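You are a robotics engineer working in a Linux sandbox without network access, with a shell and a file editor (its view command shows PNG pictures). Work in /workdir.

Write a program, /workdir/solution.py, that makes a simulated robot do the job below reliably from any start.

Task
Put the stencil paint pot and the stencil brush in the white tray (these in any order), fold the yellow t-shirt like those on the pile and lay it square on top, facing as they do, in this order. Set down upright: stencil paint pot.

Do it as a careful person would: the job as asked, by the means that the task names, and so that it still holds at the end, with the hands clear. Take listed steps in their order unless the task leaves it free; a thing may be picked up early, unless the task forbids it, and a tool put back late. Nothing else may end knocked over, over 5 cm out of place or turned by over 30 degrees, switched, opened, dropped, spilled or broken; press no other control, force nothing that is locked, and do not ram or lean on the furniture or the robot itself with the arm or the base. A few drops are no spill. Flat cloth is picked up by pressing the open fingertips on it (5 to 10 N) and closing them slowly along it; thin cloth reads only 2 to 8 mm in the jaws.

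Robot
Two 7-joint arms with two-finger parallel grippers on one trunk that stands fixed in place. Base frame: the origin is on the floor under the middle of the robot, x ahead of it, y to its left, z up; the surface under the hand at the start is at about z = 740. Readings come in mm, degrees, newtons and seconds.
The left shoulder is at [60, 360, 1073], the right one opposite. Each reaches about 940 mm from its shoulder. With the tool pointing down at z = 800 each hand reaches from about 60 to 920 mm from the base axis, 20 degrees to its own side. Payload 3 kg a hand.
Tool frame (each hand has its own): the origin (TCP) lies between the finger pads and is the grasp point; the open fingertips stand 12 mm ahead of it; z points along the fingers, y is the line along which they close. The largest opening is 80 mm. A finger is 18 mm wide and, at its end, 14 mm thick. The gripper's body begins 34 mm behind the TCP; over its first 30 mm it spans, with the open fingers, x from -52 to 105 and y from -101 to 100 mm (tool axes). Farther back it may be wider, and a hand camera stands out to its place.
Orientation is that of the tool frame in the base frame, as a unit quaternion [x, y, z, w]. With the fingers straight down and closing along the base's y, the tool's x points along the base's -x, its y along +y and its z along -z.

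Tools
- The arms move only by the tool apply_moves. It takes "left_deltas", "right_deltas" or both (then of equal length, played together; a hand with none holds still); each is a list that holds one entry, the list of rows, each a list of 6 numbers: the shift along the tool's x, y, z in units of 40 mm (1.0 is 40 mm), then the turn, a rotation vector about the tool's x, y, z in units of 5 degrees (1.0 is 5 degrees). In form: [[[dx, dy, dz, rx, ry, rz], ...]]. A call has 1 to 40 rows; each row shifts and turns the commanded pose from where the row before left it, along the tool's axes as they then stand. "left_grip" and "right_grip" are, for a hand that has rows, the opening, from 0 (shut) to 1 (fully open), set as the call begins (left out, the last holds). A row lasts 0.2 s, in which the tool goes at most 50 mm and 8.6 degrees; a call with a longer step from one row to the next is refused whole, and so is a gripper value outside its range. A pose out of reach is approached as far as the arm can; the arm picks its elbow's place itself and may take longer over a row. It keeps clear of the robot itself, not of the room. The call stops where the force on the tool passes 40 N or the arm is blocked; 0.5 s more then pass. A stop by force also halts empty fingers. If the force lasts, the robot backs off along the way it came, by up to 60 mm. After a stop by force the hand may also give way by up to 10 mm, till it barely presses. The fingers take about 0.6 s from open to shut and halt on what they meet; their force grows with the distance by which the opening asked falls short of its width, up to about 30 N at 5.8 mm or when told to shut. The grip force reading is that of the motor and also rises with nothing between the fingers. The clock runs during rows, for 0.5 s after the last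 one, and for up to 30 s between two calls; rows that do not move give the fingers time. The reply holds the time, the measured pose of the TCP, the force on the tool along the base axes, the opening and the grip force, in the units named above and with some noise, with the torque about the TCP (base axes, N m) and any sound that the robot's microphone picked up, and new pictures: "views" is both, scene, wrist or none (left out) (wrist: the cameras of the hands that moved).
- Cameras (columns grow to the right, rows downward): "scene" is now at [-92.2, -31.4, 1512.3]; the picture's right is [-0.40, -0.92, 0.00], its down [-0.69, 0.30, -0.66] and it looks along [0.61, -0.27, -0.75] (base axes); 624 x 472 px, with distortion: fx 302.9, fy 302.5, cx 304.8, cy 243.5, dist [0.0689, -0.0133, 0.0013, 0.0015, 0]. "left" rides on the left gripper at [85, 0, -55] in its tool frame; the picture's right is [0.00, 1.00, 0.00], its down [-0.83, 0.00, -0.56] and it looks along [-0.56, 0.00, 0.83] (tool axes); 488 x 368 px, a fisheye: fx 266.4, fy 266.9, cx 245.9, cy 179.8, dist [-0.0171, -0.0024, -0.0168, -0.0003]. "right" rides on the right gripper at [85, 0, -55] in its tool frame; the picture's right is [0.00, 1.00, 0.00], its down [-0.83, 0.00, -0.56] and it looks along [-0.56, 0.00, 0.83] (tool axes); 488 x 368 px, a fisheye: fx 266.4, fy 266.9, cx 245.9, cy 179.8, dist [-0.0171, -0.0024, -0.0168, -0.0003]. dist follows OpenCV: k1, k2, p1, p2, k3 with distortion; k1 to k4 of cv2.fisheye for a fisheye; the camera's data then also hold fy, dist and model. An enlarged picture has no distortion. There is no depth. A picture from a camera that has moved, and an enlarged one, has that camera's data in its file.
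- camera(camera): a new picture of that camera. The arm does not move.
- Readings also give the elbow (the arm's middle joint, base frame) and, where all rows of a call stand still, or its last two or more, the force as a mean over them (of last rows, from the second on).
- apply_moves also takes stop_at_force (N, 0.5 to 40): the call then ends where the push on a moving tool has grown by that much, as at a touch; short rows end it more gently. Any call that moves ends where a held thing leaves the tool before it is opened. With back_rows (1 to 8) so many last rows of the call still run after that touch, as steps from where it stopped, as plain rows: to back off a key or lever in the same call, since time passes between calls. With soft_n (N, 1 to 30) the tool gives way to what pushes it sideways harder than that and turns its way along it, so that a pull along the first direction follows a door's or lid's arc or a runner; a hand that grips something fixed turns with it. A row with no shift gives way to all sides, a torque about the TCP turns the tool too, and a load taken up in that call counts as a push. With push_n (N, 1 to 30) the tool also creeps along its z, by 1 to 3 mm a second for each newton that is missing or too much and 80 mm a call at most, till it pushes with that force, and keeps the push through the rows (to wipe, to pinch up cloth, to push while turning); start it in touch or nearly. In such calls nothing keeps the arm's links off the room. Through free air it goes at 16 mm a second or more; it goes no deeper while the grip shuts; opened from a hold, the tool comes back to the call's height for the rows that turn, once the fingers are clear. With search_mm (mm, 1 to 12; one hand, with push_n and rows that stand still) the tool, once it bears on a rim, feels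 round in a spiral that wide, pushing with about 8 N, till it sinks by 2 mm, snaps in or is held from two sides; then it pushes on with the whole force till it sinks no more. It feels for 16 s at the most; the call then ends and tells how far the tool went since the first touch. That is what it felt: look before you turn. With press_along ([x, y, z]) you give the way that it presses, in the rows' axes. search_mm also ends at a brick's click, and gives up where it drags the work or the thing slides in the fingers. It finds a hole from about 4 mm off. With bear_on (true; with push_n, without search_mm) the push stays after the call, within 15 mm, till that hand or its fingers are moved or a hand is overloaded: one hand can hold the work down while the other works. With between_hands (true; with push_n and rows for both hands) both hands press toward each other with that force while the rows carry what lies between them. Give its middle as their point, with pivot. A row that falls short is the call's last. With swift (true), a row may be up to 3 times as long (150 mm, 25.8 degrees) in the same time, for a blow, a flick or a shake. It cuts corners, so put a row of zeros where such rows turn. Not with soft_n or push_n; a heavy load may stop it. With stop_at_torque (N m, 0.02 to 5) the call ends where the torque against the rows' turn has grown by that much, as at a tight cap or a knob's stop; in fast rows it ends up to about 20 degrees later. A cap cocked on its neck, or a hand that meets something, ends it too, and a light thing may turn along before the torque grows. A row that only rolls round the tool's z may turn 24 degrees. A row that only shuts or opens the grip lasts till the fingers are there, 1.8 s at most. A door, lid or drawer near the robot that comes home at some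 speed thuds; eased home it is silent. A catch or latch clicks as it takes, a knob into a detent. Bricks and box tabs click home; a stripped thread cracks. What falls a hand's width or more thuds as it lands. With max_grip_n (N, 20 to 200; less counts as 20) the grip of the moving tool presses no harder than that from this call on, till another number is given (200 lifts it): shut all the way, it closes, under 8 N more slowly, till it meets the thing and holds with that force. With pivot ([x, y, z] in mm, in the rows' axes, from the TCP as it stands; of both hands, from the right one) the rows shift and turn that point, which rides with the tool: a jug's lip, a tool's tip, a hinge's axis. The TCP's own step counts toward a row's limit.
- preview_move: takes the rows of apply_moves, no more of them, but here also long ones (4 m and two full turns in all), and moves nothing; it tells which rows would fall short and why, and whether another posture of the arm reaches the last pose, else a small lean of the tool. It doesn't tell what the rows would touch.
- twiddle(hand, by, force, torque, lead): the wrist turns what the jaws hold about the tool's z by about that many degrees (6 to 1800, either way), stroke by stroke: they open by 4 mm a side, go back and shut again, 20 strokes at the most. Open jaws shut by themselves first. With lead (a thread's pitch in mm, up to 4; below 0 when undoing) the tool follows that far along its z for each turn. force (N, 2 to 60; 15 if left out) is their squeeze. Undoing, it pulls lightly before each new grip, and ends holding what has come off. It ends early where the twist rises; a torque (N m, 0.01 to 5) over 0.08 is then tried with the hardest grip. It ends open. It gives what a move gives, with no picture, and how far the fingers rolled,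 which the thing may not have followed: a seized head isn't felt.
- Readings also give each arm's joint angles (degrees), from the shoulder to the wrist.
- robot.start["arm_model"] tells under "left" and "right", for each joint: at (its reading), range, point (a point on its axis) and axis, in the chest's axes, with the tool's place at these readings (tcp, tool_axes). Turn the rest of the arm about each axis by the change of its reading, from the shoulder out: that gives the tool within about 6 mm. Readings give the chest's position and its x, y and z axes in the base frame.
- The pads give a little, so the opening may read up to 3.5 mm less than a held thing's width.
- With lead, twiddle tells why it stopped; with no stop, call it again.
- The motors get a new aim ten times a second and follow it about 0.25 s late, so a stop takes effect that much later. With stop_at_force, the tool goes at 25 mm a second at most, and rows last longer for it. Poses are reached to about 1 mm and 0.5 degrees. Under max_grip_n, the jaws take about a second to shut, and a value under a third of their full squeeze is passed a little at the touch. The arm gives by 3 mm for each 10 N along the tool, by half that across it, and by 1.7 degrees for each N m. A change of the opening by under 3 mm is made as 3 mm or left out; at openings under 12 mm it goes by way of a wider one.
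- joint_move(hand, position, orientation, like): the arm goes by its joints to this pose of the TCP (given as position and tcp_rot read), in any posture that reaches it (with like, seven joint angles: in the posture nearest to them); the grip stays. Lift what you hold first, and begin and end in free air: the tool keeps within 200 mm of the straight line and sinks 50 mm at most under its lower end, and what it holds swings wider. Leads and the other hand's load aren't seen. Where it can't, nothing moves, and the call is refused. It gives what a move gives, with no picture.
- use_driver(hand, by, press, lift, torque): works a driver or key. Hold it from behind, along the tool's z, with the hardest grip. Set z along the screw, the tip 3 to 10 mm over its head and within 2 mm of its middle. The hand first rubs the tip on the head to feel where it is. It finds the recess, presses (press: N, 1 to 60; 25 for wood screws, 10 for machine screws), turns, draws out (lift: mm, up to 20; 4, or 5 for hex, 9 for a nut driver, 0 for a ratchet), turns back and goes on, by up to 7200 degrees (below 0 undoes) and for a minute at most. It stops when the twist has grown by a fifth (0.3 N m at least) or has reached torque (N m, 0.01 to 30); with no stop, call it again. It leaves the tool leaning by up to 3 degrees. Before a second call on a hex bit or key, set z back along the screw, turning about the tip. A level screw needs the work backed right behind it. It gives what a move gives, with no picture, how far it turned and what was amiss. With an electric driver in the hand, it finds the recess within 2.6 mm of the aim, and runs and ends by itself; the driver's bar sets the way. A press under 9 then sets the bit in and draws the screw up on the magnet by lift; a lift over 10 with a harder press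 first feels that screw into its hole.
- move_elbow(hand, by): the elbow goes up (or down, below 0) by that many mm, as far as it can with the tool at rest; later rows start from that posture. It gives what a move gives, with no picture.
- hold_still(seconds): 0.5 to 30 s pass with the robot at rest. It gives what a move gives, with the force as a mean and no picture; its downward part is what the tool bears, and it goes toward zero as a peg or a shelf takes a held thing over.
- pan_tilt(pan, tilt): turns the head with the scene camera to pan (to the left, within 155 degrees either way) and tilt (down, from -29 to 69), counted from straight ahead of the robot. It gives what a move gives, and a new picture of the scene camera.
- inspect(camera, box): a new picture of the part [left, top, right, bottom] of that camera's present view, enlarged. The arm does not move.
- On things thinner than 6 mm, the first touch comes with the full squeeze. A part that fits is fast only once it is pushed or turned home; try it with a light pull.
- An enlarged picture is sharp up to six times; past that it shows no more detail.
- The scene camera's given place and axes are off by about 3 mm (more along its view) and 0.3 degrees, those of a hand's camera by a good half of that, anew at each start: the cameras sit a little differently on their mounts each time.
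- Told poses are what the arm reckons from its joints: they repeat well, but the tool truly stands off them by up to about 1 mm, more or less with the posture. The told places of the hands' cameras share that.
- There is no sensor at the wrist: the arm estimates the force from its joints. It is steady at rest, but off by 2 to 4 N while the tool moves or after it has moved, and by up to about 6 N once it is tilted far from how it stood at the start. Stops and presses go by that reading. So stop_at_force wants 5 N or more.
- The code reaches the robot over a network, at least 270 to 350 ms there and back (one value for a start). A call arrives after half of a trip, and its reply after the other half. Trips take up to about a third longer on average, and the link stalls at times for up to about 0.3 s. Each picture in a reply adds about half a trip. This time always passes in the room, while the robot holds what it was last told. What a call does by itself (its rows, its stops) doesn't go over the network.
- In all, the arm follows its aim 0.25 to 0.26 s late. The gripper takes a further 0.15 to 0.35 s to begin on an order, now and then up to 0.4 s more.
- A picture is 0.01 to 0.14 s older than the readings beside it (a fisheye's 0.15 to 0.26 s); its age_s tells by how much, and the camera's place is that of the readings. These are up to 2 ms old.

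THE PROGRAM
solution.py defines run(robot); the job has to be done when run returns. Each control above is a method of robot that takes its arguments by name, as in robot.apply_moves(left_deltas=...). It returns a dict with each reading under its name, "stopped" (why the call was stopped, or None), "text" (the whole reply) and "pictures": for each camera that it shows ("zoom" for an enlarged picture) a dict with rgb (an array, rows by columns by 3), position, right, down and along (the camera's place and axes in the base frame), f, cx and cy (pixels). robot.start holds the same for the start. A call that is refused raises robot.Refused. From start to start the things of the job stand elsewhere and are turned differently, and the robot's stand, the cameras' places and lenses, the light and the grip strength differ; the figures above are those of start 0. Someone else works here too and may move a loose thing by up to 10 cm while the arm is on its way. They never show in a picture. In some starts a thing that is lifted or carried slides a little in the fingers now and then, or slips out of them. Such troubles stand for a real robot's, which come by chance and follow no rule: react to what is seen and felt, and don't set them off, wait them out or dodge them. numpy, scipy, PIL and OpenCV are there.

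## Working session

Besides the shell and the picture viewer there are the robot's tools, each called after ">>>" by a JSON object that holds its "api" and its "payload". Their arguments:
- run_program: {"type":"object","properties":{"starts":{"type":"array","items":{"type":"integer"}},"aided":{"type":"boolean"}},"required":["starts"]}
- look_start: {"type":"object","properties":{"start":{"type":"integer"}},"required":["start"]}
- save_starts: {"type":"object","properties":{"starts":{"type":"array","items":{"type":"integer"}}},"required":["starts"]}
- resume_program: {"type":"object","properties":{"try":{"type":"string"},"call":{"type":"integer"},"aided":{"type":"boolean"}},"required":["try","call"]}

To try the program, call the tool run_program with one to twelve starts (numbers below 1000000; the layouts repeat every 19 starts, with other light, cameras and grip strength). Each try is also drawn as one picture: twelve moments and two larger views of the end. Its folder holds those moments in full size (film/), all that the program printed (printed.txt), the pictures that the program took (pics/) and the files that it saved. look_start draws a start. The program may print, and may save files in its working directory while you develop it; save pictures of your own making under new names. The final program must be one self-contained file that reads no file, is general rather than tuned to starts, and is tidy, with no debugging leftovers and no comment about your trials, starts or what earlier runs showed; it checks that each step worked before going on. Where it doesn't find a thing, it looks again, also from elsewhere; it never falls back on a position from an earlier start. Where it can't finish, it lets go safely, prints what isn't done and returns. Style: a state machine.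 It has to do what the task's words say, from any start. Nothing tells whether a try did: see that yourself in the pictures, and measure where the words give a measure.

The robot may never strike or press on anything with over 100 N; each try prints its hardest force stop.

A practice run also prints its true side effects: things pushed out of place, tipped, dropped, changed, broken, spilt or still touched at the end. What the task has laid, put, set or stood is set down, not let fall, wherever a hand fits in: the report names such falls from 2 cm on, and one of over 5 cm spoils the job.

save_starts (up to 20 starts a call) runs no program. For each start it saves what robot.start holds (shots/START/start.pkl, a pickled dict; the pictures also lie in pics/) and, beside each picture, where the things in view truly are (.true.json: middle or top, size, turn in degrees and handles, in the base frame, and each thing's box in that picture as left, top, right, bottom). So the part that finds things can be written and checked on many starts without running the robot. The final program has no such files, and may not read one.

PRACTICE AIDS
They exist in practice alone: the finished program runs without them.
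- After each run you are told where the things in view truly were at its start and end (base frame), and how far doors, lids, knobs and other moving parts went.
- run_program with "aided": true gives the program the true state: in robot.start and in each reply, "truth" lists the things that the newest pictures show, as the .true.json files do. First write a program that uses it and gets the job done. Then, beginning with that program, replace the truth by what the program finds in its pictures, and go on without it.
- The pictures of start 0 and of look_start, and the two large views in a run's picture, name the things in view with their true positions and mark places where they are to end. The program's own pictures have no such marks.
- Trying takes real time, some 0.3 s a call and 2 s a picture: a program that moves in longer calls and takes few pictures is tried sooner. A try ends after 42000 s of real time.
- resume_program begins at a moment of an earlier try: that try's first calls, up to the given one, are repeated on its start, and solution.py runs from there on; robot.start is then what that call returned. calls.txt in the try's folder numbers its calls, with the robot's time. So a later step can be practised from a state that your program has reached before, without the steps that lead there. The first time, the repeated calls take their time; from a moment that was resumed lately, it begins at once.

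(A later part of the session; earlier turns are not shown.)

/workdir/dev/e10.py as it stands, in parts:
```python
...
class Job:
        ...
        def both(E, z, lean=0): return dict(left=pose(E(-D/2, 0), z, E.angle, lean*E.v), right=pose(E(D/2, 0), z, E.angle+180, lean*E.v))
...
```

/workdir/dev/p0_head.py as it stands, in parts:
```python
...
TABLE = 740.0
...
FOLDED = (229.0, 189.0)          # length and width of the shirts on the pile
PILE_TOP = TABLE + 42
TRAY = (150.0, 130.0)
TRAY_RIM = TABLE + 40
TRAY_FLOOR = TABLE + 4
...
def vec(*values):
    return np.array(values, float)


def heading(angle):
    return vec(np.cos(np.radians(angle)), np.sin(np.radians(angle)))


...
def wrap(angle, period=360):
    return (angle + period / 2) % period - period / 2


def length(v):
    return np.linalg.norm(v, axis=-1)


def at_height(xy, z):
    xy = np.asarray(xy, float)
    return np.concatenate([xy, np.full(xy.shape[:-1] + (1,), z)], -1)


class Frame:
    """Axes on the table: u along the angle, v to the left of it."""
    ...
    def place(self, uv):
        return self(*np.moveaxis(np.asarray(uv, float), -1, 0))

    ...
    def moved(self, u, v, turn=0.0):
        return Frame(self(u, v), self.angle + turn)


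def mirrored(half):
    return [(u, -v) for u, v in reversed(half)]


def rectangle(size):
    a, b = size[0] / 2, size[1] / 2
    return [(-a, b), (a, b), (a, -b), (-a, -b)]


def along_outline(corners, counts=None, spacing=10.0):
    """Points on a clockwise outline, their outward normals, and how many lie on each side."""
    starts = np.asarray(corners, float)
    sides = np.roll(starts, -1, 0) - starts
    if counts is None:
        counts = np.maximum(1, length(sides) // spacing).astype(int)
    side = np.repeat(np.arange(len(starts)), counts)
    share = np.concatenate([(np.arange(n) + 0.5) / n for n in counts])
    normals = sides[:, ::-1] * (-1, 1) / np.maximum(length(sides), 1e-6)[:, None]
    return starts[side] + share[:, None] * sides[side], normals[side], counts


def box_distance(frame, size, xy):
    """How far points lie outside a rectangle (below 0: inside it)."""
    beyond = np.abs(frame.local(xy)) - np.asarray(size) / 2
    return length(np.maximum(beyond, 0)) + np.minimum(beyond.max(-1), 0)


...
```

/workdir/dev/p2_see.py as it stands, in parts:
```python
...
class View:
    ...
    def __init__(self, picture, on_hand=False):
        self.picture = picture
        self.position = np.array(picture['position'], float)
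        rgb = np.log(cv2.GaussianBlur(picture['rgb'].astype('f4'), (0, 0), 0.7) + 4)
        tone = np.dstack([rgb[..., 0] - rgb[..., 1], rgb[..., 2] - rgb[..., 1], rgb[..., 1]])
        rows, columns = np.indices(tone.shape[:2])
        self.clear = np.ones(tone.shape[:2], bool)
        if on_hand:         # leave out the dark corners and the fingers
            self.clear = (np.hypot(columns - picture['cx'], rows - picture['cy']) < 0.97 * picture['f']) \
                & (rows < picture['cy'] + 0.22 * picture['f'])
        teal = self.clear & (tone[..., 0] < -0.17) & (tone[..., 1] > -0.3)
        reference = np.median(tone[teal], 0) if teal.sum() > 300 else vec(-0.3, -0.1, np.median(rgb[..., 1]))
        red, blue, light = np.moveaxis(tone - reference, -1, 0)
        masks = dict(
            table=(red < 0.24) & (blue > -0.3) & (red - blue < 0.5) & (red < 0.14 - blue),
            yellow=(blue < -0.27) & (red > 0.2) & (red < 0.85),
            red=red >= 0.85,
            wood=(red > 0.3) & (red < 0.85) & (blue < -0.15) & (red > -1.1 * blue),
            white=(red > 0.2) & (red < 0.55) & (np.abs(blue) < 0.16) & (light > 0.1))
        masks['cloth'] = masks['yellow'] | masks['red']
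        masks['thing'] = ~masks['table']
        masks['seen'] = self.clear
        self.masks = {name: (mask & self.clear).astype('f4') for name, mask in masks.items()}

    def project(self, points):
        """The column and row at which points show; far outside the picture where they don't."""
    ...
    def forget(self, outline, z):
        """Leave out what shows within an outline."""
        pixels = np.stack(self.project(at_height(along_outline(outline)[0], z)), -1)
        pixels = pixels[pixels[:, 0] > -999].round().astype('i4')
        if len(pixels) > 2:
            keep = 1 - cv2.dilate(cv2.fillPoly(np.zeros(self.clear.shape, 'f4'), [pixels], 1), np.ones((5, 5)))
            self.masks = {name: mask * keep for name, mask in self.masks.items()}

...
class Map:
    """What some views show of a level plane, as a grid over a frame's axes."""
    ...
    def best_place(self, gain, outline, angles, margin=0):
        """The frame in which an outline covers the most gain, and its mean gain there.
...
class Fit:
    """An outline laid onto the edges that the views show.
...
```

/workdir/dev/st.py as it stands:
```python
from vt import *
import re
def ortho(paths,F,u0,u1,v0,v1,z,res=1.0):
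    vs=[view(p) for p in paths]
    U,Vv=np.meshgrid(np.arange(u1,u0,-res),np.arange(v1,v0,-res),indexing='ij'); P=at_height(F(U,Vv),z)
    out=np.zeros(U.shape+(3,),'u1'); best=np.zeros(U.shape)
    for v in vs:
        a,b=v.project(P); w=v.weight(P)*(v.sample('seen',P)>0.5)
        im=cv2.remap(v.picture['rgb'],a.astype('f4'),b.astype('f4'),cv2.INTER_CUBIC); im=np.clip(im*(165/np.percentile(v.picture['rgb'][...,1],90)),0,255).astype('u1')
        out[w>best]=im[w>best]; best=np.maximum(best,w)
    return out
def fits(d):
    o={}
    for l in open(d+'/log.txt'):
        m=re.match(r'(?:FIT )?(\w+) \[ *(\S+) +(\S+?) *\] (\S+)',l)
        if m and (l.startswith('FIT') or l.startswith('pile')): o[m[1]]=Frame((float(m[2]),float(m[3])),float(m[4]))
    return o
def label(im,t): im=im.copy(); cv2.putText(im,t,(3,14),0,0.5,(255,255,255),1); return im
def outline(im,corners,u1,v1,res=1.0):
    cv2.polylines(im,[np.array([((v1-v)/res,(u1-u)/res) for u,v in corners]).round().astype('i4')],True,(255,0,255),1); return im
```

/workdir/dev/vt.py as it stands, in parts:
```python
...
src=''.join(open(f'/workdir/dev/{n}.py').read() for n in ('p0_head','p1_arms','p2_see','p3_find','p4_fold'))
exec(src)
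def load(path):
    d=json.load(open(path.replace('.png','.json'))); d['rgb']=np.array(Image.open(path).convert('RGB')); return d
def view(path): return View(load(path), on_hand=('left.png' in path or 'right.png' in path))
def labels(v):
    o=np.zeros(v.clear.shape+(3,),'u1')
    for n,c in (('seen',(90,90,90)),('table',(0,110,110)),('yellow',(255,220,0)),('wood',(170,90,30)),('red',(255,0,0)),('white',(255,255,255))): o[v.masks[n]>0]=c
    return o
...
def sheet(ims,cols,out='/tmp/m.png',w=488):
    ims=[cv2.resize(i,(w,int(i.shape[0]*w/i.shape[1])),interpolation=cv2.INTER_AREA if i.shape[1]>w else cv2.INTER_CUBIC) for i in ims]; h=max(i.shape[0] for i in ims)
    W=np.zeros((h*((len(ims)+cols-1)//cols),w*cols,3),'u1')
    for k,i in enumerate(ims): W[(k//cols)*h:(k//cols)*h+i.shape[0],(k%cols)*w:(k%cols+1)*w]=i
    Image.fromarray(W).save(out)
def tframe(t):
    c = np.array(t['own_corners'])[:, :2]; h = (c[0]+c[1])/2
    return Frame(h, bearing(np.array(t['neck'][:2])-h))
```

```bash
cd /workdir/dev; python3 - <<'E'
s=open('p2_see.py').read()
s=s.replace("""            wood=(red > 0.3) & (red < 0.85) & (blue < -0.15) & (red > -1.1 * blue),
            white=(red > 0.2) & (red < 0.55) & (np.abs(blue) < 0.16) & (light > 0.1))
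        masks['cloth'] = masks['yellow'] | masks['red']
        masks['thing'] = ~masks['table']
""","""            wood=(red > 0.36) & (red < 0.85) & (blue < -0.12) & (red > -1.1 * blue),
            white=(red > 0.2) & (red < 0.55) & (np.abs(blue) < 0.12) & (light > -0.5))
        masks['cloth'] = masks['yellow'] | masks['red']
""")
open('p2_see.py','w').write(s)
E
cat > p3_find.py <<'E'

# ---------------------------------------------------------------- finding the rigid things

LEFT_HALF = (Frame((0, 0), 0), (260, 980), (-320, 560))


class Shape:
    """A rigid thing in one attitude: convex parts in its own frame, each in its colour or not."""

    def __init__(self, colour, parts, upright=True):
        self.colour, self.parts, self.upright = colour, parts, upright
        self.middle = np.concatenate([points for points, coloured in parts if coloured]).mean(0)

    def match(self, view, frame, floor):
        """Pixels of its colour less other pixels where it would show, and the number of both."""
        parts = [(np.c_[frame.place(p[:, :2]), p[:, 2] + floor], coloured) for p, coloured in self.parts]
        mask = np.zeros(view.clear.shape, 'u1')
        for points, coloured in sorted(parts, key=lambda part: -length(part[0].mean(0) - view.position)):
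            pixels = np.stack(view.project(points), -1)
            if pixels.min() > -999:
                cv2.fillConvexPoly(mask, cv2.convexHull((16 * pixels).astype('i4')), int(coloured), shift=4)
        size, share, seen = mask.sum(), cv2.mean(view.masks[self.colour], mask)[0], cv2.mean(view.masks['seen'], mask)[0]
        return size * (2 * share - seen), size

    def fit(self, view, frame, floor):
        """The frame near this one in which it matches best, the match, and the match per pixel."""
        x = np.r_[frame.origin, frame.angle]
        for stride in (12, 3):
            x = optimize.minimize(lambda x: -self.match(view, Frame(x[:2], x[2]), floor)[0], x, method='Nelder-Mead',
                                  options=dict(initial_simplex=np.r_[[x], x + stride * np.eye(3)], xatol=0.4, fatol=99)).x
        match, size = self.match(view, Frame(x[:2], x[2]), floor)
        return Frame(x[:2], x[2]), match, match / max(size, 1)


class Item:
    """A round thing to put in the tray, given by its radius at some heights and where it has its colour."""

    def __init__(self, name, colour, profile, plain_part, hold, must_stand):
        self.name, self.hold, self.must_stand = name, hold, must_stand
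        self.length, self.radius = profile[-1][0], max(r for _, r in profile)
        circle = heading(np.arange(0, 360, 20)).T
        rings = [at_height(r * circle, h) for h, r in profile]
        parts = [(np.r_[a, b], i != plain_part) for i, (a, b) in enumerate(zip(rings, rings[1:]))]
        self.standing = Shape(colour, parts)
        self.lying = Shape(colour, [(p[:, ::-1] + (-self.length / 2, 0, self.radius), c) for p, c in parts], False)


BRUSH = Item('stencil brush', 'wood', [(0, 13.5), (22, 12.5), (38, 11), (54, 9.5), (72, 12.5), (84, 6)],
             plain_part=1, hold=68, must_stand=False)
POT = Item('stencil paint pot', 'red', [(0, 20), (8, 20.5), (27, 20.5), (52, 21)], plain_part=1, hold=42, must_stand=True)
TRAY_SHAPE = Shape('white', [(np.concatenate([at_height(along_outline(rounded(TRAY))[0], z) for z in (0, 40)]), True)])


class Found:
    """Where an item stands or lies; lying, the frame's u runs from its foot to its top."""

    def __init__(self, item, shape, frame, floor):
        self.item, self.upright, self.frame, self.floor = item, shape.upright, frame, floor

    def obstacles(self):
        """Rows of x, y, radius and top that cover it."""
        item = self.item
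        if self.upright:
            return np.array([[*self.frame.origin, item.radius, self.floor + item.length]])
        along = np.linspace(-1, 1, 5) * (item.length / 2 - 0.7 * item.radius)
        return np.array([[*self.frame(u, 0), item.radius + 1, self.floor + 2 * item.radius] for u in along])


def find_item(view, item, tray, region):
    """The item at whichever patch of its colour it matches best, standing or lying; or None."""
    level = TABLE + item.length / 2
    plane = Map([view], *region, level, cell=3.0)
    patches, count = ndimage.label(plane[item.standing.colour] > 0.5)
    sizes = np.bincount(patches.ravel())[1:] * plane.cell ** 2
    fits = []
    for patch in [i + 1 for i in np.argsort(-sizes) if 150 < sizes[i] < 9000][:4]:
        ray = np.r_[plane.xy[patches == patch].mean(0), level] - view.position
        for shape, angles in ((item.standing, [0]), (item.lying, range(0, 360, 20))):
            xy = (view.position + ray * (TABLE + shape.middle[2] - view.position[2]) / ray[2])[:2]
            floor = TRAY_FLOOR if box_distance(tray, TRAY, xy) < 0 else TABLE
            starts = [Frame(xy, a).moved(-shift * shape.middle[0], 0) for a in angles for shift in (0, 2)]
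            frame, match, quality = shape.fit(view, max(starts, key=lambda f: shape.match(view, f, floor)[0]), floor)
            if quality > 0.45:
                fits.append((match * (1.05 if shape.upright else 1), Found(item, shape, frame, floor)))
    return max(fits, key=lambda fit: fit[0])[1] if fits else None


def find_tray(view, region):
    plane = Map([view], *region, TRAY_RIM - 10, cell=5.0)
    frame, _ = plane.best_place(plane['white'] - plane['table'], rectangle(TRAY), range(-90, 90, 10), margin=4)
    frame, _, quality = TRAY_SHAPE.fit(view, frame, TABLE)
    return frame if quality > 0.3 else None


def around(xy, reach):
    return Frame(xy, 0), (-reach, reach), (-reach, reach)


# ---------------------------------------------------------------- finding the shirts

ROOM = (Frame((0, 0), 0), (150, 1200), (-1150, 700))
PILE_EDGE_Z = PILE_TOP - 20
PILE_PRINT = (-66.0, -3.0)


def folded(along, across):
    """Outline of a folded shirt about its middle, with the collar at +u."""
    a, b = along / 2, across / 2
    half = [(-a, b - 14), (14 - a, b), (a - 24, b), (a, 54), (a - 12, 0)]
    return half + mirrored(half[:-1])


def middle_of(views, colour, frame, half_size, z):
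    """The middle and the area of a colour within a square."""
    plane = Map(views, frame, (-half_size, half_size), (-half_size, half_size), z, cell=2.0)
    share = plane[colour]
    return (share[..., None] * plane.xy).sum((0, 1)) / (share.sum() + 1e-9), share.sum() * plane.cell ** 2


def spot_pile(views):
    """The rough place of the pile, in views from which the loose shirt is left out."""
    plane = Map(views, *ROOM, PILE_EDGE_Z, cell=8.0)
    frame, score = plane.best_place(plane['cloth'] - plane['table'], rectangle(FOLDED), range(-90, 90, 10), margin=2)
    return frame if score > 0.3 else None


def measure_pile(views, rough):
    """The frame of the pile's top shirt, with u toward its collar; the print lies at the other end."""
    flower, area = middle_of(views, 'red', rough, 170, PILE_TOP)
    if area < 2000:
        return None
    plane = Map(views, Frame(flower, 0), (-260, 260), (-260, 260), PILE_EDGE_Z)
    gain = plane['cloth'] - plane['table']
    frames = [Frame(flower, angle).moved(*np.negative(PILE_PRINT)) for angle in range(-180, 180, 6)]
    frame = max(frames, key=lambda f: gain[box_distance(f, FOLDED, plane.xy) < 0].sum())
    fit = Fit(views, 'cloth', PILE_EDGE_Z, frame, lambda: folded(*FOLDED), reaches=(25, 12, 12))
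    return fit.frame if fit.agreement > 0.55 else None
E
python3 - <<'E'
s=open('/workdir/dev/p0_head.py').read()
s=s.replace('''def along_outline(''','''def rounded(size, cut=7):
    a, b = size[0] / 2, size[1] / 2
    half = [(-a, b - cut), (cut - a, b), (a - cut, b), (a, b - cut)]
    return half + mirrored(half)


def along_outline(''')
open('/workdir/dev/p0_head.py','w').write(s)
E
cat > t15.py <<'E'
from st import *
import time
def tr(T): t=T['white tray']; return Frame(t['centre'][:2],t['yaw'])
def err(f,t):
    if f is None: return 'NONE'
    return '%s%4.1f'%('' if f.upright else 'LYING',length(f.frame.origin-t['centre'][:2]))
for s in range(19,31):
    d=f'/workdir/runs/007_start{s}'; J=lambda n: json.load(open(d+f'/truth_{n}.json'))
    T=J('survey'); sh=tframe(T['yellow t-shirt']); t0=time.time(); out=[str(s)]
    for nm in ('002_scene','002_left'):
        v=view(d+f'/pics/{nm}.png'); v.forget(sh.moved(264,0).place(rectangle((130,130))),TABLE+3)
        f=find_tray(v,LEFT_HALF); out+=[nm[4:8],'tray', 'NONE' if f is None else '%4.1f %4.1f'%(length(f.origin-tr(T).origin),wrap(f.angle-tr(T).angle,180))]
        out+=[err(find_item(v,i,tr(T),LEFT_HALF),T[i.name]) for i in (BRUSH,POT)]
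    L=sorted(glob.glob(d+'/pics/*_left.png'))[2:]
    T=J('tray'); f=find_tray(view(L[0]),around(tr(T).origin,200)); out+=['| near tray %4.1f %4.1f'%(length(f.origin-tr(T).origin),wrap(f.angle-tr(T).angle,180))]
    for it,tag,k in ((BRUSH,'ush',1),(POT,'pot',7)):
        for j,st_ in ((0,'above'),(1,'near'),(2,'at'),(5,'done')):
            if k+j>=len(L): continue
            try: T=J(tag+'_'+st_)
            except: continue
            out+=[st_[:2],err(find_item(view(L[k+j]),it,tr(T),around(vec(*T[it.name]['centre'][:2])+(20,10),150)),T[it.name])]
        if k+4<len(L):
            f=find_tray(view(L[k+4]),around(tr(T).origin,200)); out+=['T', 'NONE' if f is None else '%4.1f %4.1f'%(length(f.origin-tr(T).origin),wrap(f.angle-tr(T).angle,180))]
    print(*out,'%.0fs'%(time.time()-t0),flush=True)
E
OMP_NUM_THREADS=1 python3 t15.py
```

```text
19 scen tray 13.6 -0.2 NONE NONE left tray 12.4 87.0  2.1 LYING22.2 | near tray  2.2 -0.5 ab  4.9 ne LYING48.6 at NONE do  2.6 T  2.7 -0.3 ab  3.1 ne  1.7 at NONE do  1.8 T  6.3 89.5 2s
20 scen tray  9.9 -0.9 NONE NONE left tray  3.6  0.4  1.5  1.3 | near tray  1.9  0.5 ab  1.1 ne 23.5 at NONE do  1.1 T  1.3  0.4 ab  0.4 ne  3.3 at NONE do  7.2 T 27.1 82.0 2s
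21 scen tray  8.3  0.0 NONE NONE left tray  3.5  0.1  3.1  1.6 | near tray  1.9  0.3 ab  3.8 ne LYING47.9 at NONE do  2.3 T  6.0  0.1 ab  1.0 ne  3.4 at NONE do  2.0 T  3.1  0.1 2s
22 scen tray 12.8 -0.6 LYING482.4 LYING33.3 left tray  4.9  0.1 LYING474.9  0.9 | near tray  5.9 -0.0 ab  2.0 ne 24.1 at NONE do  0.7 T  2.1  0.4 ab  3.8 ne  2.0 at NONE do  2.8 T  9.0 88.9 2s
23 scen tray 15.0 -1.8 NONE NONE left tray  4.1 -0.3  2.3 LYING25.9 | near tray  1.3  0.2 ab  0.5 ne 23.5 at NONE do NONE T  1.7  0.0 ab  3.0 ne  0.8 at NONE do  1.6 T  6.0 86.8 2s
24 scen tray 15.7  1.2 NONE NONE left tray  1.3 -0.4  1.9  1.7 | near tray  1.5 -0.4 ab  1.7 ne 22.6 at NONE do  1.5 T  3.0 -0.2 ab  2.1 ne  0.8 at NONE do  1.3 T 10.6 88.3 2s
25 scen tray  5.2  0.5 LYING585.4 NONE left tray  2.7  0.1  3.6  4.6 | near tray  1.2 -0.5 ab  2.3 ne 23.3 at NONE do  2.2 T  2.6 -0.9 ab  1.1 ne  2.2 at NONE do  2.1 T  9.2 -89.4 3s
26 scen tray  8.0  0.5 NONE NONE left tray  2.3  0.9  0.9  0.6 | near tray  2.6  0.2 ab  0.7 ne 22.3 at NONE do  2.5 T  3.0  0.3 ab  2.5 ne  2.9 at NONE do  2.8 T 11.4 89.3 2s
27 scen tray 11.4  0.0 LYING336.4 LYING29.0 left tray  6.1 -0.0 LYING315.4  3.9 | near tray  7.0  0.1 ab  5.0 ne LYING47.9 at NONE do  2.1 T  8.6  0.1 ab  2.6 ne  3.2 at NONE do  1.9 T  8.3 82.9 2s
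28 scen tray  8.8 -0.8 NONE LYING32.6 left tray  2.0  0.0 LYING36.5  1.7 | near tray  0.8 -0.6 ab  1.6 ne 22.9 at NONE do NONE T  4.1 -0.2 ab  1.2 ne  2.0 at NONE do  1.5 T 10.6 86.9 2s
29 scen tray  7.5  2.4 NONE LYING33.3 left tray  2.9  0.9  1.8  2.6 | near tray  2.3  0.4 ab  0.4 ne 22.6 at NONE do  1.7 T  0.9  0.5 ab  3.1 ne 48.9 at  3.0 do 10.5 T  9.0 89.7 2s
30 scen tray  8.8 72.6 NONE NONE left tray  3.7 -0.6  7.1 LYING29.4 | near tray  3.5  0.4 ab  3.5 ne 23.2 at NONE do  3.0 T  3.6  0.1 ab  1.6 ne  1.1 at NONE do  3.7 T  3.5 89.6 2s
```

```bash
cd /workdir/dev; rm -f /tmp/m.png; cat > t16.py <<'E'
from st import *
def tr(T): t=T['white tray']; return Frame(t['centre'][:2],t['yaw'])
def over(v,shape,F,floor,im,c):
    for p,col in shape.parts:
        px=np.stack(v.project(np.c_[F.place(p[:,:2]),p[:,2]+floor]),-1); cv2.polylines(im,[cv2.convexHull(((px+0.5)*3-0.5).astype('i4'))],True,c,1)
ims=[]
for s,k,tag,it in ((20,0,'survey',BRUSH),(22,1,'survey',BRUSH),(19,1,'survey',POT),(20,3,'ush_above',BRUSH),(20,4,'ush_near',BRUSH),(29,10,'pot_near',POT),(29,14,'pot_done',POT),(19,0,'survey',POT)):
    d=f'/workdir/runs/007_start{s}'; T=json.load(open(d+f'/truth_{tag}.json')); L=sorted(glob.glob(d+'/pics/*_left.png'))
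    v=view(L[k] if k else d+'/pics/002_scene.png'); F=Frame(T[it.name]['centre'][:2],0)
    x,y=[int(a) for a in v.project(at_height(F.origin,770))]; w=25 if tag=='survey' else 70
    for base in (v.picture['rgb'],labels(v)):
        im=cv2.resize(base,None,fx=3,fy=3,interpolation=cv2.INTER_NEAREST); over(v,it.standing,F,TABLE,im,(255,0,255))
        ims.append(label(im[max(0,3*(y-w)):3*(y+w),max(0,3*(x-w)):3*(x+w)],f'{s} {tag}'))
sheet(ims,8,w=240)
E
python3 t16.py
```

```text
(no output)
```

View /tmp/m.png

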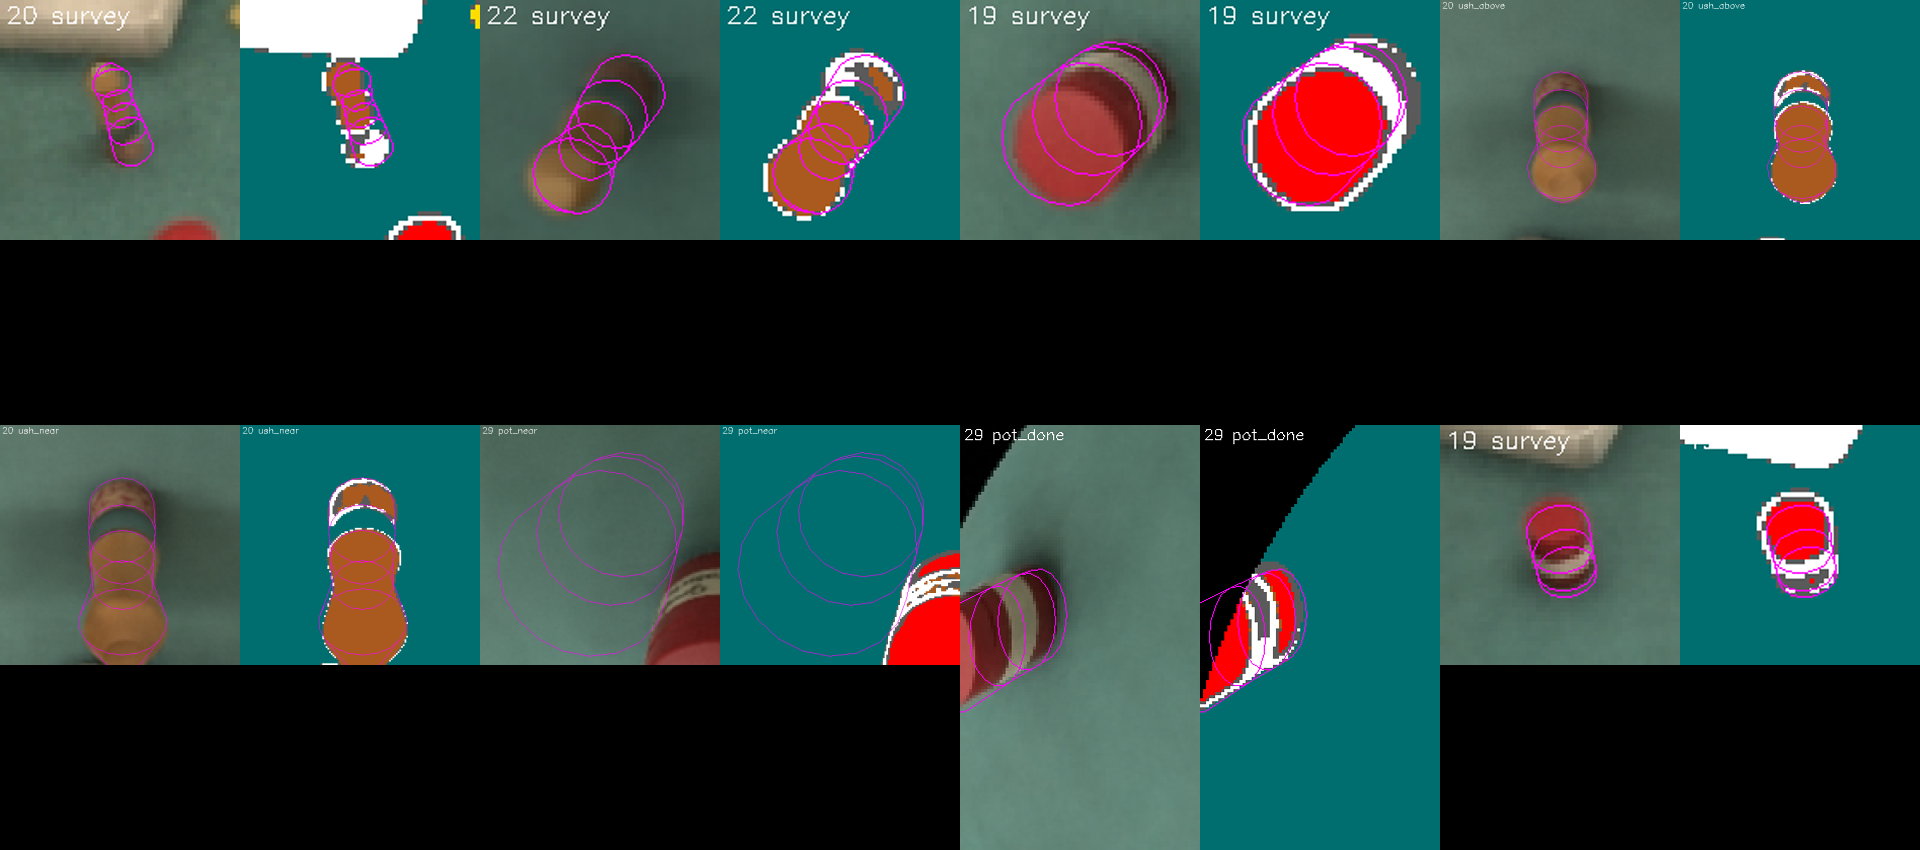

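```bash
cd /workdir/dev; cat > t17.py <<'E'
from st import *
d='/workdir/runs/007_start20'; T=json.load(open(d+'/truth_ush_near.json')); L=sorted(glob.glob(d+'/pics/*_left.png'))
v=view(L[4]); c=vec(*T[BRUSH.name]['centre'][:2])
for dx in range(-30,31,6): print(dx, np.round(BRUSH.standing.match(v,Frame(c+(dx,0),0),TABLE)))
plane = Map([v], *around(c,150), 782, cell=3.0)
patches, count = ndimage.label(plane['wood'] > 0.5)
print(np.bincount(patches.ravel())[1:] * 9, [plane.xy[patches==i+1].mean(0)-c for i in range(count)], BRUSH.standing.middle)
E
python3 t17.py
```

```text
-30 [-1436.  3944.]
-24 [-558. 3918.]
-18 [ 293. 3889.]
-12 [ 706. 3830.]
-6 [1531. 3773.]
0 [2863. 3693.]
6 [2244. 3613.]
12 [1551. 3521.]
18 [1811. 3428.]
24 [1987. 3312.]
30 [1725. 3225.]
[ 108 1494] [array([-24.75,   2.  ]), array([19.73493976,  0.8313253 ])] [-1.57281595e-16  3.66990389e-16  4.95000000e+01]
```

```bash
cd /workdir/dev; python3 - <<'E'
s=open('p3_find.py').read()
a=s.index('class Shape:'); b=s.index('class Item:')
s=s[:a]+'''class Shape:
    """A rigid thing in one attitude: convex parts in its own frame, each in its colour or not."""

    def __init__(self, colour, parts, upright=True):
        self.colour, self.parts, self.upright = colour, parts, upright
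        self.middle = np.concatenate([points for points, _ in parts[2:] or parts]).mean(0)

    def mask(self, view, frame, floor):
        """Where its colour would show in a picture."""
        parts = [(np.c_[frame.place(p[:, :2]), p[:, 2] + floor], coloured) for p, coloured in self.parts]
        mask = np.zeros(view.clear.shape, 'u1')
        for points, coloured in sorted(parts, key=lambda part: -length(part[0].mean(0) - view.position)):
            pixels = np.stack(view.project(points), -1)
            if pixels.min() > -999:
                cv2.fillConvexPoly(mask, cv2.convexHull((16 * pixels).astype('i4')), int(coloured), shift=4)
        return mask

    def fit(self, view, starts, floor):
        """The frame in which it matches best, the match in pixels, and the match per pixel."""
        gain = 1.3 * view.masks[self.colour] - 0.3 * view.masks['seen'] - 0.7 * view.masks['table']

        def mismatch(x):
            mask = self.mask(view, Frame(x[:2], x[2]), floor)
            return -cv2.mean(gain, mask)[0] * cv2.countNonZero(mask)

        x = min((np.r_[frame.origin, frame.angle] for frame in starts), key=mismatch)
        for stride in (8, 3):
            options = dict(initial_simplex=np.r_[[x], x + stride * np.eye(3)], xatol=0.3, fatol=99)
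            x = optimize.minimize(mismatch, x, method='Nelder-Mead', options=options).x
        frame = Frame(x[:2], x[2])
        return frame, -mismatch(x), cv2.mean(gain, self.mask(view, frame, floor))[0]


'''+s[b:]
a=s.index("            starts = [Frame(xy, a)"); b=s.index('def around')
s=s[:a]+'''            starts = [Frame(xy + (dx, dy), angle).moved(-shape.middle[0], 0) for angle in angles
                      for dx, dy in ((0, 0), (7, 0), (-7, 0), (0, 7), (0, -7))]
            frame, match, quality = shape.fit(view, starts, floor)
            if quality > 0.3:
                fits.append((match * (1.1 if shape.upright else 1), quality, Found(item, shape, frame, floor)))
    if DBG: print([(round(m), round(q,2), f.upright, f.frame.origin.round()) for m,q,f in fits])
    return max(fits, key=lambda fit: fit[0])[2] if fits else None


def find_tray(view, region):
    plane = Map([view], *region, TRAY_RIM - 10, cell=5.0)
    rough, _ = plane.best_place(plane['white'] - plane['table'], rectangle(TRAY), range(-90, 90, 10), margin=4)
    fits = [TRAY_SHAPE.fit(view, [rough.moved(0, 0, turn)], TABLE) for turn in (0, 90)]
    frame, _, quality = max(fits, key=lambda fit: fit[1])
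    return frame if quality > 0.3 else None


'''+s[b:]
open('p3_find.py','w').write(s)
E
sed -i 's/^exec(src)/DBG=0\nexec(src)/' vt.py; sed -i "s/((0,'above'),(1,'near'),(2,'at'),(5,'done'))/((0,'above'),(1,'near'),(5,'done'))/" t15.py; OMP_NUM_THREADS=1 python3 t15.py
```

```text
19 scen tray 13.2 -0.8  7.6 13.8 left tray  4.2 -0.1  2.0  2.5 | near tray  2.3 -0.3 ab  4.7 ne  4.6 do  2.5 T  2.6 -0.3 ab  3.2 ne  2.0 do  1.8 T  0.7 -0.8 2s
20 scen tray 10.3 -0.7  5.1  8.1 left tray  2.7  0.6  1.0  0.9 | near tray  1.6  0.5 ab  0.6 ne  1.2 do  1.6 T  1.2  0.4 ab  1.2 ne  3.0 do  6.7 T 26.3 81.4 2s
21 scen tray  6.9  0.4  2.4  2.6 left tray  4.0  0.4  2.7  1.0 | near tray  2.0  0.3 ab  3.9 ne  1.4 do  2.1 T  5.7  0.1 ab  1.1 ne  3.0 do  1.7 T  3.0  0.1 2s
22 scen tray 12.6  0.4 LYING483.1  6.2 left tray  4.4  0.4 LYING473.7  1.6 | near tray  5.7  0.3 ab  2.0 ne  2.1 do  0.9 T  2.5  0.4 ab  3.0 ne  1.3 do  2.7 T  6.1  0.6 2s
23 scen tray 12.8  0.5  9.5  6.4 left tray  4.1 -0.3  2.1  2.6 | near tray  1.1 -0.0 ab  0.7 ne  0.3 do NONE T  1.5 -0.1 ab  3.7 ne  0.8 do  2.4 T  1.5 -0.2 1s
24 scen tray 15.0  0.9 13.8 12.4 left tray  1.5  0.2  1.9  1.2 | near tray  1.3 -0.5 ab  1.6 ne  1.1 do  1.8 T  2.8 -0.0 ab  2.2 ne  1.0 do  0.7 T  3.8 -0.2 1s
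25 scen tray  3.8  0.2 LYING593.9  2.4 left tray  3.2  0.2  4.3  4.0 | near tray  0.9  0.1 ab  2.3 ne  0.7 do  2.2 T  2.6 -1.4 ab  1.2 ne  1.7 do  2.1 T  2.4 -0.7 2s
26 scen tray  8.4  0.9  4.0  9.5 left tray  2.0  0.4  1.5  1.0 | near tray  2.7  0.2 ab  0.7 ne  0.4 do  2.4 T  3.3  0.1 ab  2.2 ne  2.8 do  3.0 T  3.8  0.4 2s
27 scen tray 11.0  1.0 LYING341.5  7.8 left tray  5.2  0.4  0.4  4.5 | near tray  7.0 -0.0 ab  4.9 ne  2.7 do  2.6 T  8.4  0.5 ab  2.3 ne  3.0 do  1.4 T  4.7  0.2 2s
28 scen tray  8.0 -0.9  3.2  7.4 left tray  1.9 -0.3 LYING33.2  1.6 | near tray  0.8 -0.5 ab  1.6 ne  1.2 do NONE T  3.7 -0.3 ab  1.8 ne  1.9 do  1.5 T  1.7 -0.4 1s
29 scen tray  6.9  1.5  6.2  6.8 left tray  2.6  0.4  1.9  2.7 | near tray  2.7  0.3 ab  0.3 ne  1.6 do  1.6 T  1.3  0.6 ab  2.8 ne 48.8 do  9.7 T  3.6  0.4 2s
30 scen tray  6.3 -1.1  7.7  6.1 left tray  3.8 -0.6  6.7  6.3 | near tray  3.7  0.5 ab  3.4 ne  3.1 do  3.2 T  3.7  0.2 ab  1.7 ne  0.6 do  3.3 T  2.3  0.7 2s
```

```bash
cd /workdir/dev; rm -f /tmp/m.png; cat > t16.py <<'E'
from st import *
def tr(T): t=T['white tray']; return Frame(t['centre'][:2],t['yaw'])
def over(v,shape,F,floor,im,c):
    for p,col in shape.parts:
        px=np.stack(v.project(np.c_[F.place(p[:,:2]),p[:,2]+floor]),-1); cv2.polylines(im,[cv2.convexHull(px.round().astype('i4'))],True,c,1)
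ims=[]
for s,k in ((27,2),(22,2),(27,7),(22,1),(25,0),(27,0)):
    d=f'/workdir/runs/007_start{s}'; T=json.load(open(d+f'/truth_survey.json')); L=sorted(glob.glob(d+'/pics/*_left.png'))
    v=view(L[k] if k else d+'/pics/002_scene.png'); v.forget(tframe(T['yellow t-shirt']).moved(264,0).place(rectangle((130,130))),TABLE+3)
    for base in (v.picture['rgb'],labels(v)):
        im=base.copy(); over(v,TRAY_SHAPE,tr(T),TABLE,im,(255,0,255)); over(v,TRAY_SHAPE,find_tray(v,LEFT_HALF),TABLE,im,(0,0,255))
        f=find_item(v,BRUSH,tr(T),LEFT_HALF)
        if f: over(v,BRUSH.standing if f.upright else BRUSH.lying,f.frame,f.floor,im,(0,255,0))
        ims.append(label(im,f'{s} {k}'))
sheet(ims,4,w=488)
E
python3 t16.py
```

```text
(no output)
```

View /tmp/m.png

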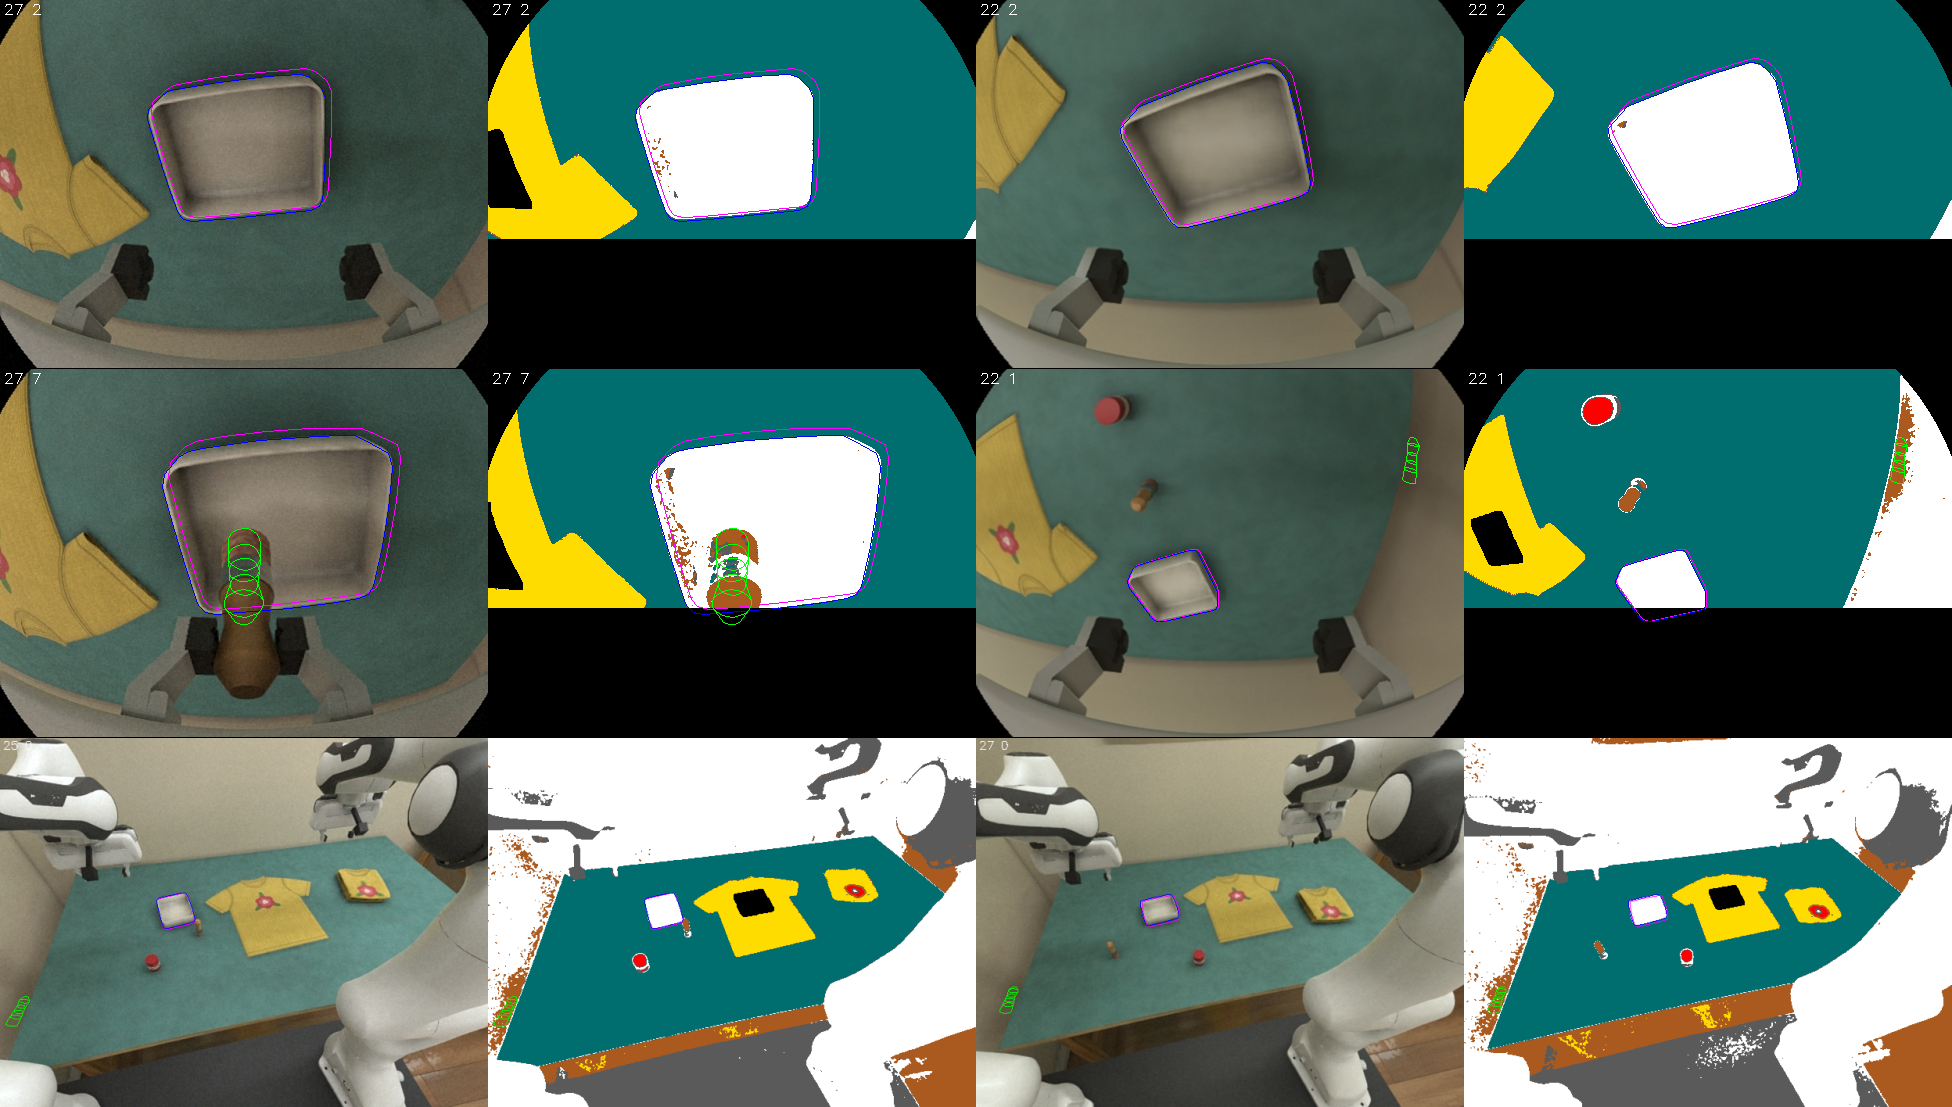

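```bash
cd /workdir/dev; cat ../runs/01[1-5]*/log.txt | grep -E ' wall [0-9]+ ' | grep -vE ' wall [0-9]+ None' | sed -E 's/ t [0-9.]+ wall [0-9]+//; s/\|.*//' | sort | uniq -c; cat ../runs/01[4-5]*/log.txt | grep NOTE | cut -c1-150 | sed -E 's/[0-9]+/N/g' | sort | uniq -c; grep -hE '^FIT (shirt|A|B|neck|package)' ../runs/01[45]*/log.txt | sed -E 's/FIT (\w+) \[[^]]*\] \S+/\1/' | sort | awk '{printf "%s; ", $0} END{print ""}' | sed -E 's/agree //g; s/ +/ /g'; grep -h '^drag' ../runs/01[45]*/log.txt | tr '\n' ' ' | sed -E 's/drag//g; s/ +/ /g'
```

```text
      1 hem done stopped in row 3 (left hand): the arm was blocked; the commanded pose is now the measured one 
      1 pinched stopped in row 3 (right hand): the held thing left the tool; the commanded pose is now the measured one 
      1 spun stopped in row 2 (right hand): the arm was blocked; the commanded pose is now the measured one 
      1 spun stopped in row 2 (right hand): the force on the tool passed its limit at 40 N (the readings are from after the stop); the commanded pose is now the measured one 
      1 spun stopped in row 3 (right hand): the arm was blocked; the commanded pose is now the measured one 
      1 spun stopped in row 4 (right hand): the arm was blocked; the commanded pose is now the measured one 
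A [82.5 86.2] 0.99; A [87.6 90.6] 0.95; A [88.2 88.4] 0.95; A [88.8 67.2] 0.84; A [89. 84.6] 0.97; A [89.6 85.8] 0.96; A [89.7 73.7] 0.96; A [89.8 84.2] 0.96; A [90.4 87.9] 0.95; A [90.7 80.7] 0.92; A [91.4 93.8] 0.98; A [92.6 85.9] 0.96; A [92.7 76.2] 0.80; A [92.9 85. ] 0.84; A [93. 80.9] 0.86; A [93.1 77.7] 0.90; A [94.9 80. ] 0.87; A [95.1 77.1] 0.93; A [95.1 84.6] 0.89; A [95.5 79.4] 0.85; A [95.8 89.9] 0.94; A [95.9 76.7] 0.81; A [97.5 79.7] 0.87; A [97.6 84.7] 0.96; B [ 1.825e+02 1.820e+02 -1.000e-01] 0.97; B [172.8 177.6 -0.9] 1.00; B [178.8 186.8 14.1] 0.85; B [182. 183. -3.1] 1.00; B [182.6 188.7 9.1] 0.88; B [183.5 170.4 4.6] 1.00; B [184.4 181. -8.8] 0.90; B [184.5 192.1 -0.5] 0.93; B [184.7 178.5 8.5] 0.91; B [184.8 185.6 -0.7] 0.92; B [185.2 181.8 -1.1] 0.93; B [185.2 187. -2.2] 0.97; B [185.4 176.1 1. ] 0.98; B [185.4 192.5 -7.2] 0.97; B [185.8 172.1 5.1] 0.92; B [186.2 181.4 45.4] 0.82; B [187.5 177.8 1.8] 0.97; B [187.5 197.5 -5.5] 0.97; B [187.6 189.4 2.2] 0.90; B [187.7 191.7 3.4] 0.93; B [187.8 171.7 -26.2] 0.88; B [189.4 182.6 3.3] 0.93; B [191.3 182.4 2. ] 0.94; B [191.4 175.8 12.4] 0.87; neck [] 0.53; neck [] 0.61; neck [] 0.62; neck [] 0.62; neck [] 0.62; neck [] 0.63; neck [] 0.66; neck [] 0.66; neck [] 0.66; neck [] 0.66; neck [] 0.68; neck [] 0.69; neck [] 0.69; neck [] 0.70; neck [] 0.70; neck [] 0.71; neck [] 0.71; neck [] 0.71; neck [] 0.71; neck [] 0.72; neck [] 0.72; neck [] 0.72; neck [] 0.72; neck [] 0.73; package [216.7 189.7] 0.99; package [217. 195.5] 0.95; package [217.2 185.7] 1.00; package [217.3 189.2] 0.99; package [217.5 195. ] 0.99; package [217.7 194.3] 1.00; package [218. 188.8] 0.99; package [218. 192.1] 0.99; package [218.3 192.1] 0.99; package [218.3 193.8] 1.00; package [218.8 194.3] 0.95; package [219.1 191.4] 0.99; package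 [219.2 203.2] 0.97; package [219.3 192.3] 0.97; package [219.3 193.1] 0.99; package [219.8 189.4] 0.95; package [220.2 197.6] 0.97; package [220.8 193.8] 0.99; package [220.9 196.6] 0.96; package [220.9 201.2] 0.97; package [221.4 191.3] 0.99; package [221.6 190.5] 1.00; package [222.4 183.6] 1.00; package [223.1 198.4] 0.93; shirt [] 0.78; shirt [] 0.79; shirt [] 0.86; shirt [] 0.87; shirt [] 0.90; shirt [] 0.93; shirt [] 0.95; shirt [] 0.98; shirt [] 0.98; shirt [] 0.99; shirt [] 0.99; shirt [] 0.99; shirt [] 0.99; shirt [] 0.99; shirt [] 0.99; shirt [] 0.99; shirt [] 0.99; shirt [] 1.00; shirt [] 1.00; shirt [] 1.00; shirt [] 1.00; shirt [] 1.00; shirt [] 1.00; shirt [] 1.00; shirt [] 1.00; shirt [] 1.00; shirt [] 1.00; shirt [] 1.00; shirt [] 1.00; shirt [] 1.00; shirt [] 1.00; shirt [] 1.00; shirt [] 1.00; shirt [] 1.00; shirt [] 1.00; shirt [] 1.00; shirt [] 1.00; shirt [] 1.00; shirt [] 1.00; shirt [] 1.00; shirt [] 1.00; shirt [] 1.00; shirt [] 1.00; shirt [] 1.00; shirt [] 1.00; 
 [-119.7 7.8] -1.9 [-117.2 9.7] -1.7 [-114.6 5.5] -1.2 [-114.8 -2.9] 0.5 [-122.6 -26.1] 4.1 [-119.5 6.2] -0.6 [-118.6 -6.6] 0.6 [-117.9 5.1] -1.9 [-118.4 11.2] -1.0 [-120.7 4.1] -1.2 [-118.6 6.2] -1.8 [-121.6 2.6] -1.6 [-118.9 2.5] -1.2 [-118.9 19.2] -3.1 [-117.7 -0.9] 0.1 [-117.7 12. ] -1.8 [-119.9 6.9] -1.7 [-119.5 1.8] -0.1 [-110.7 -2.2] 0.6 [-111.4 -10. ] 0.3 [-123.2 2.5] -1.1 [-116. 13.8] -2.3 [-120. -29.1] 4.1 [-124.7 17.1] -3.2 
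```

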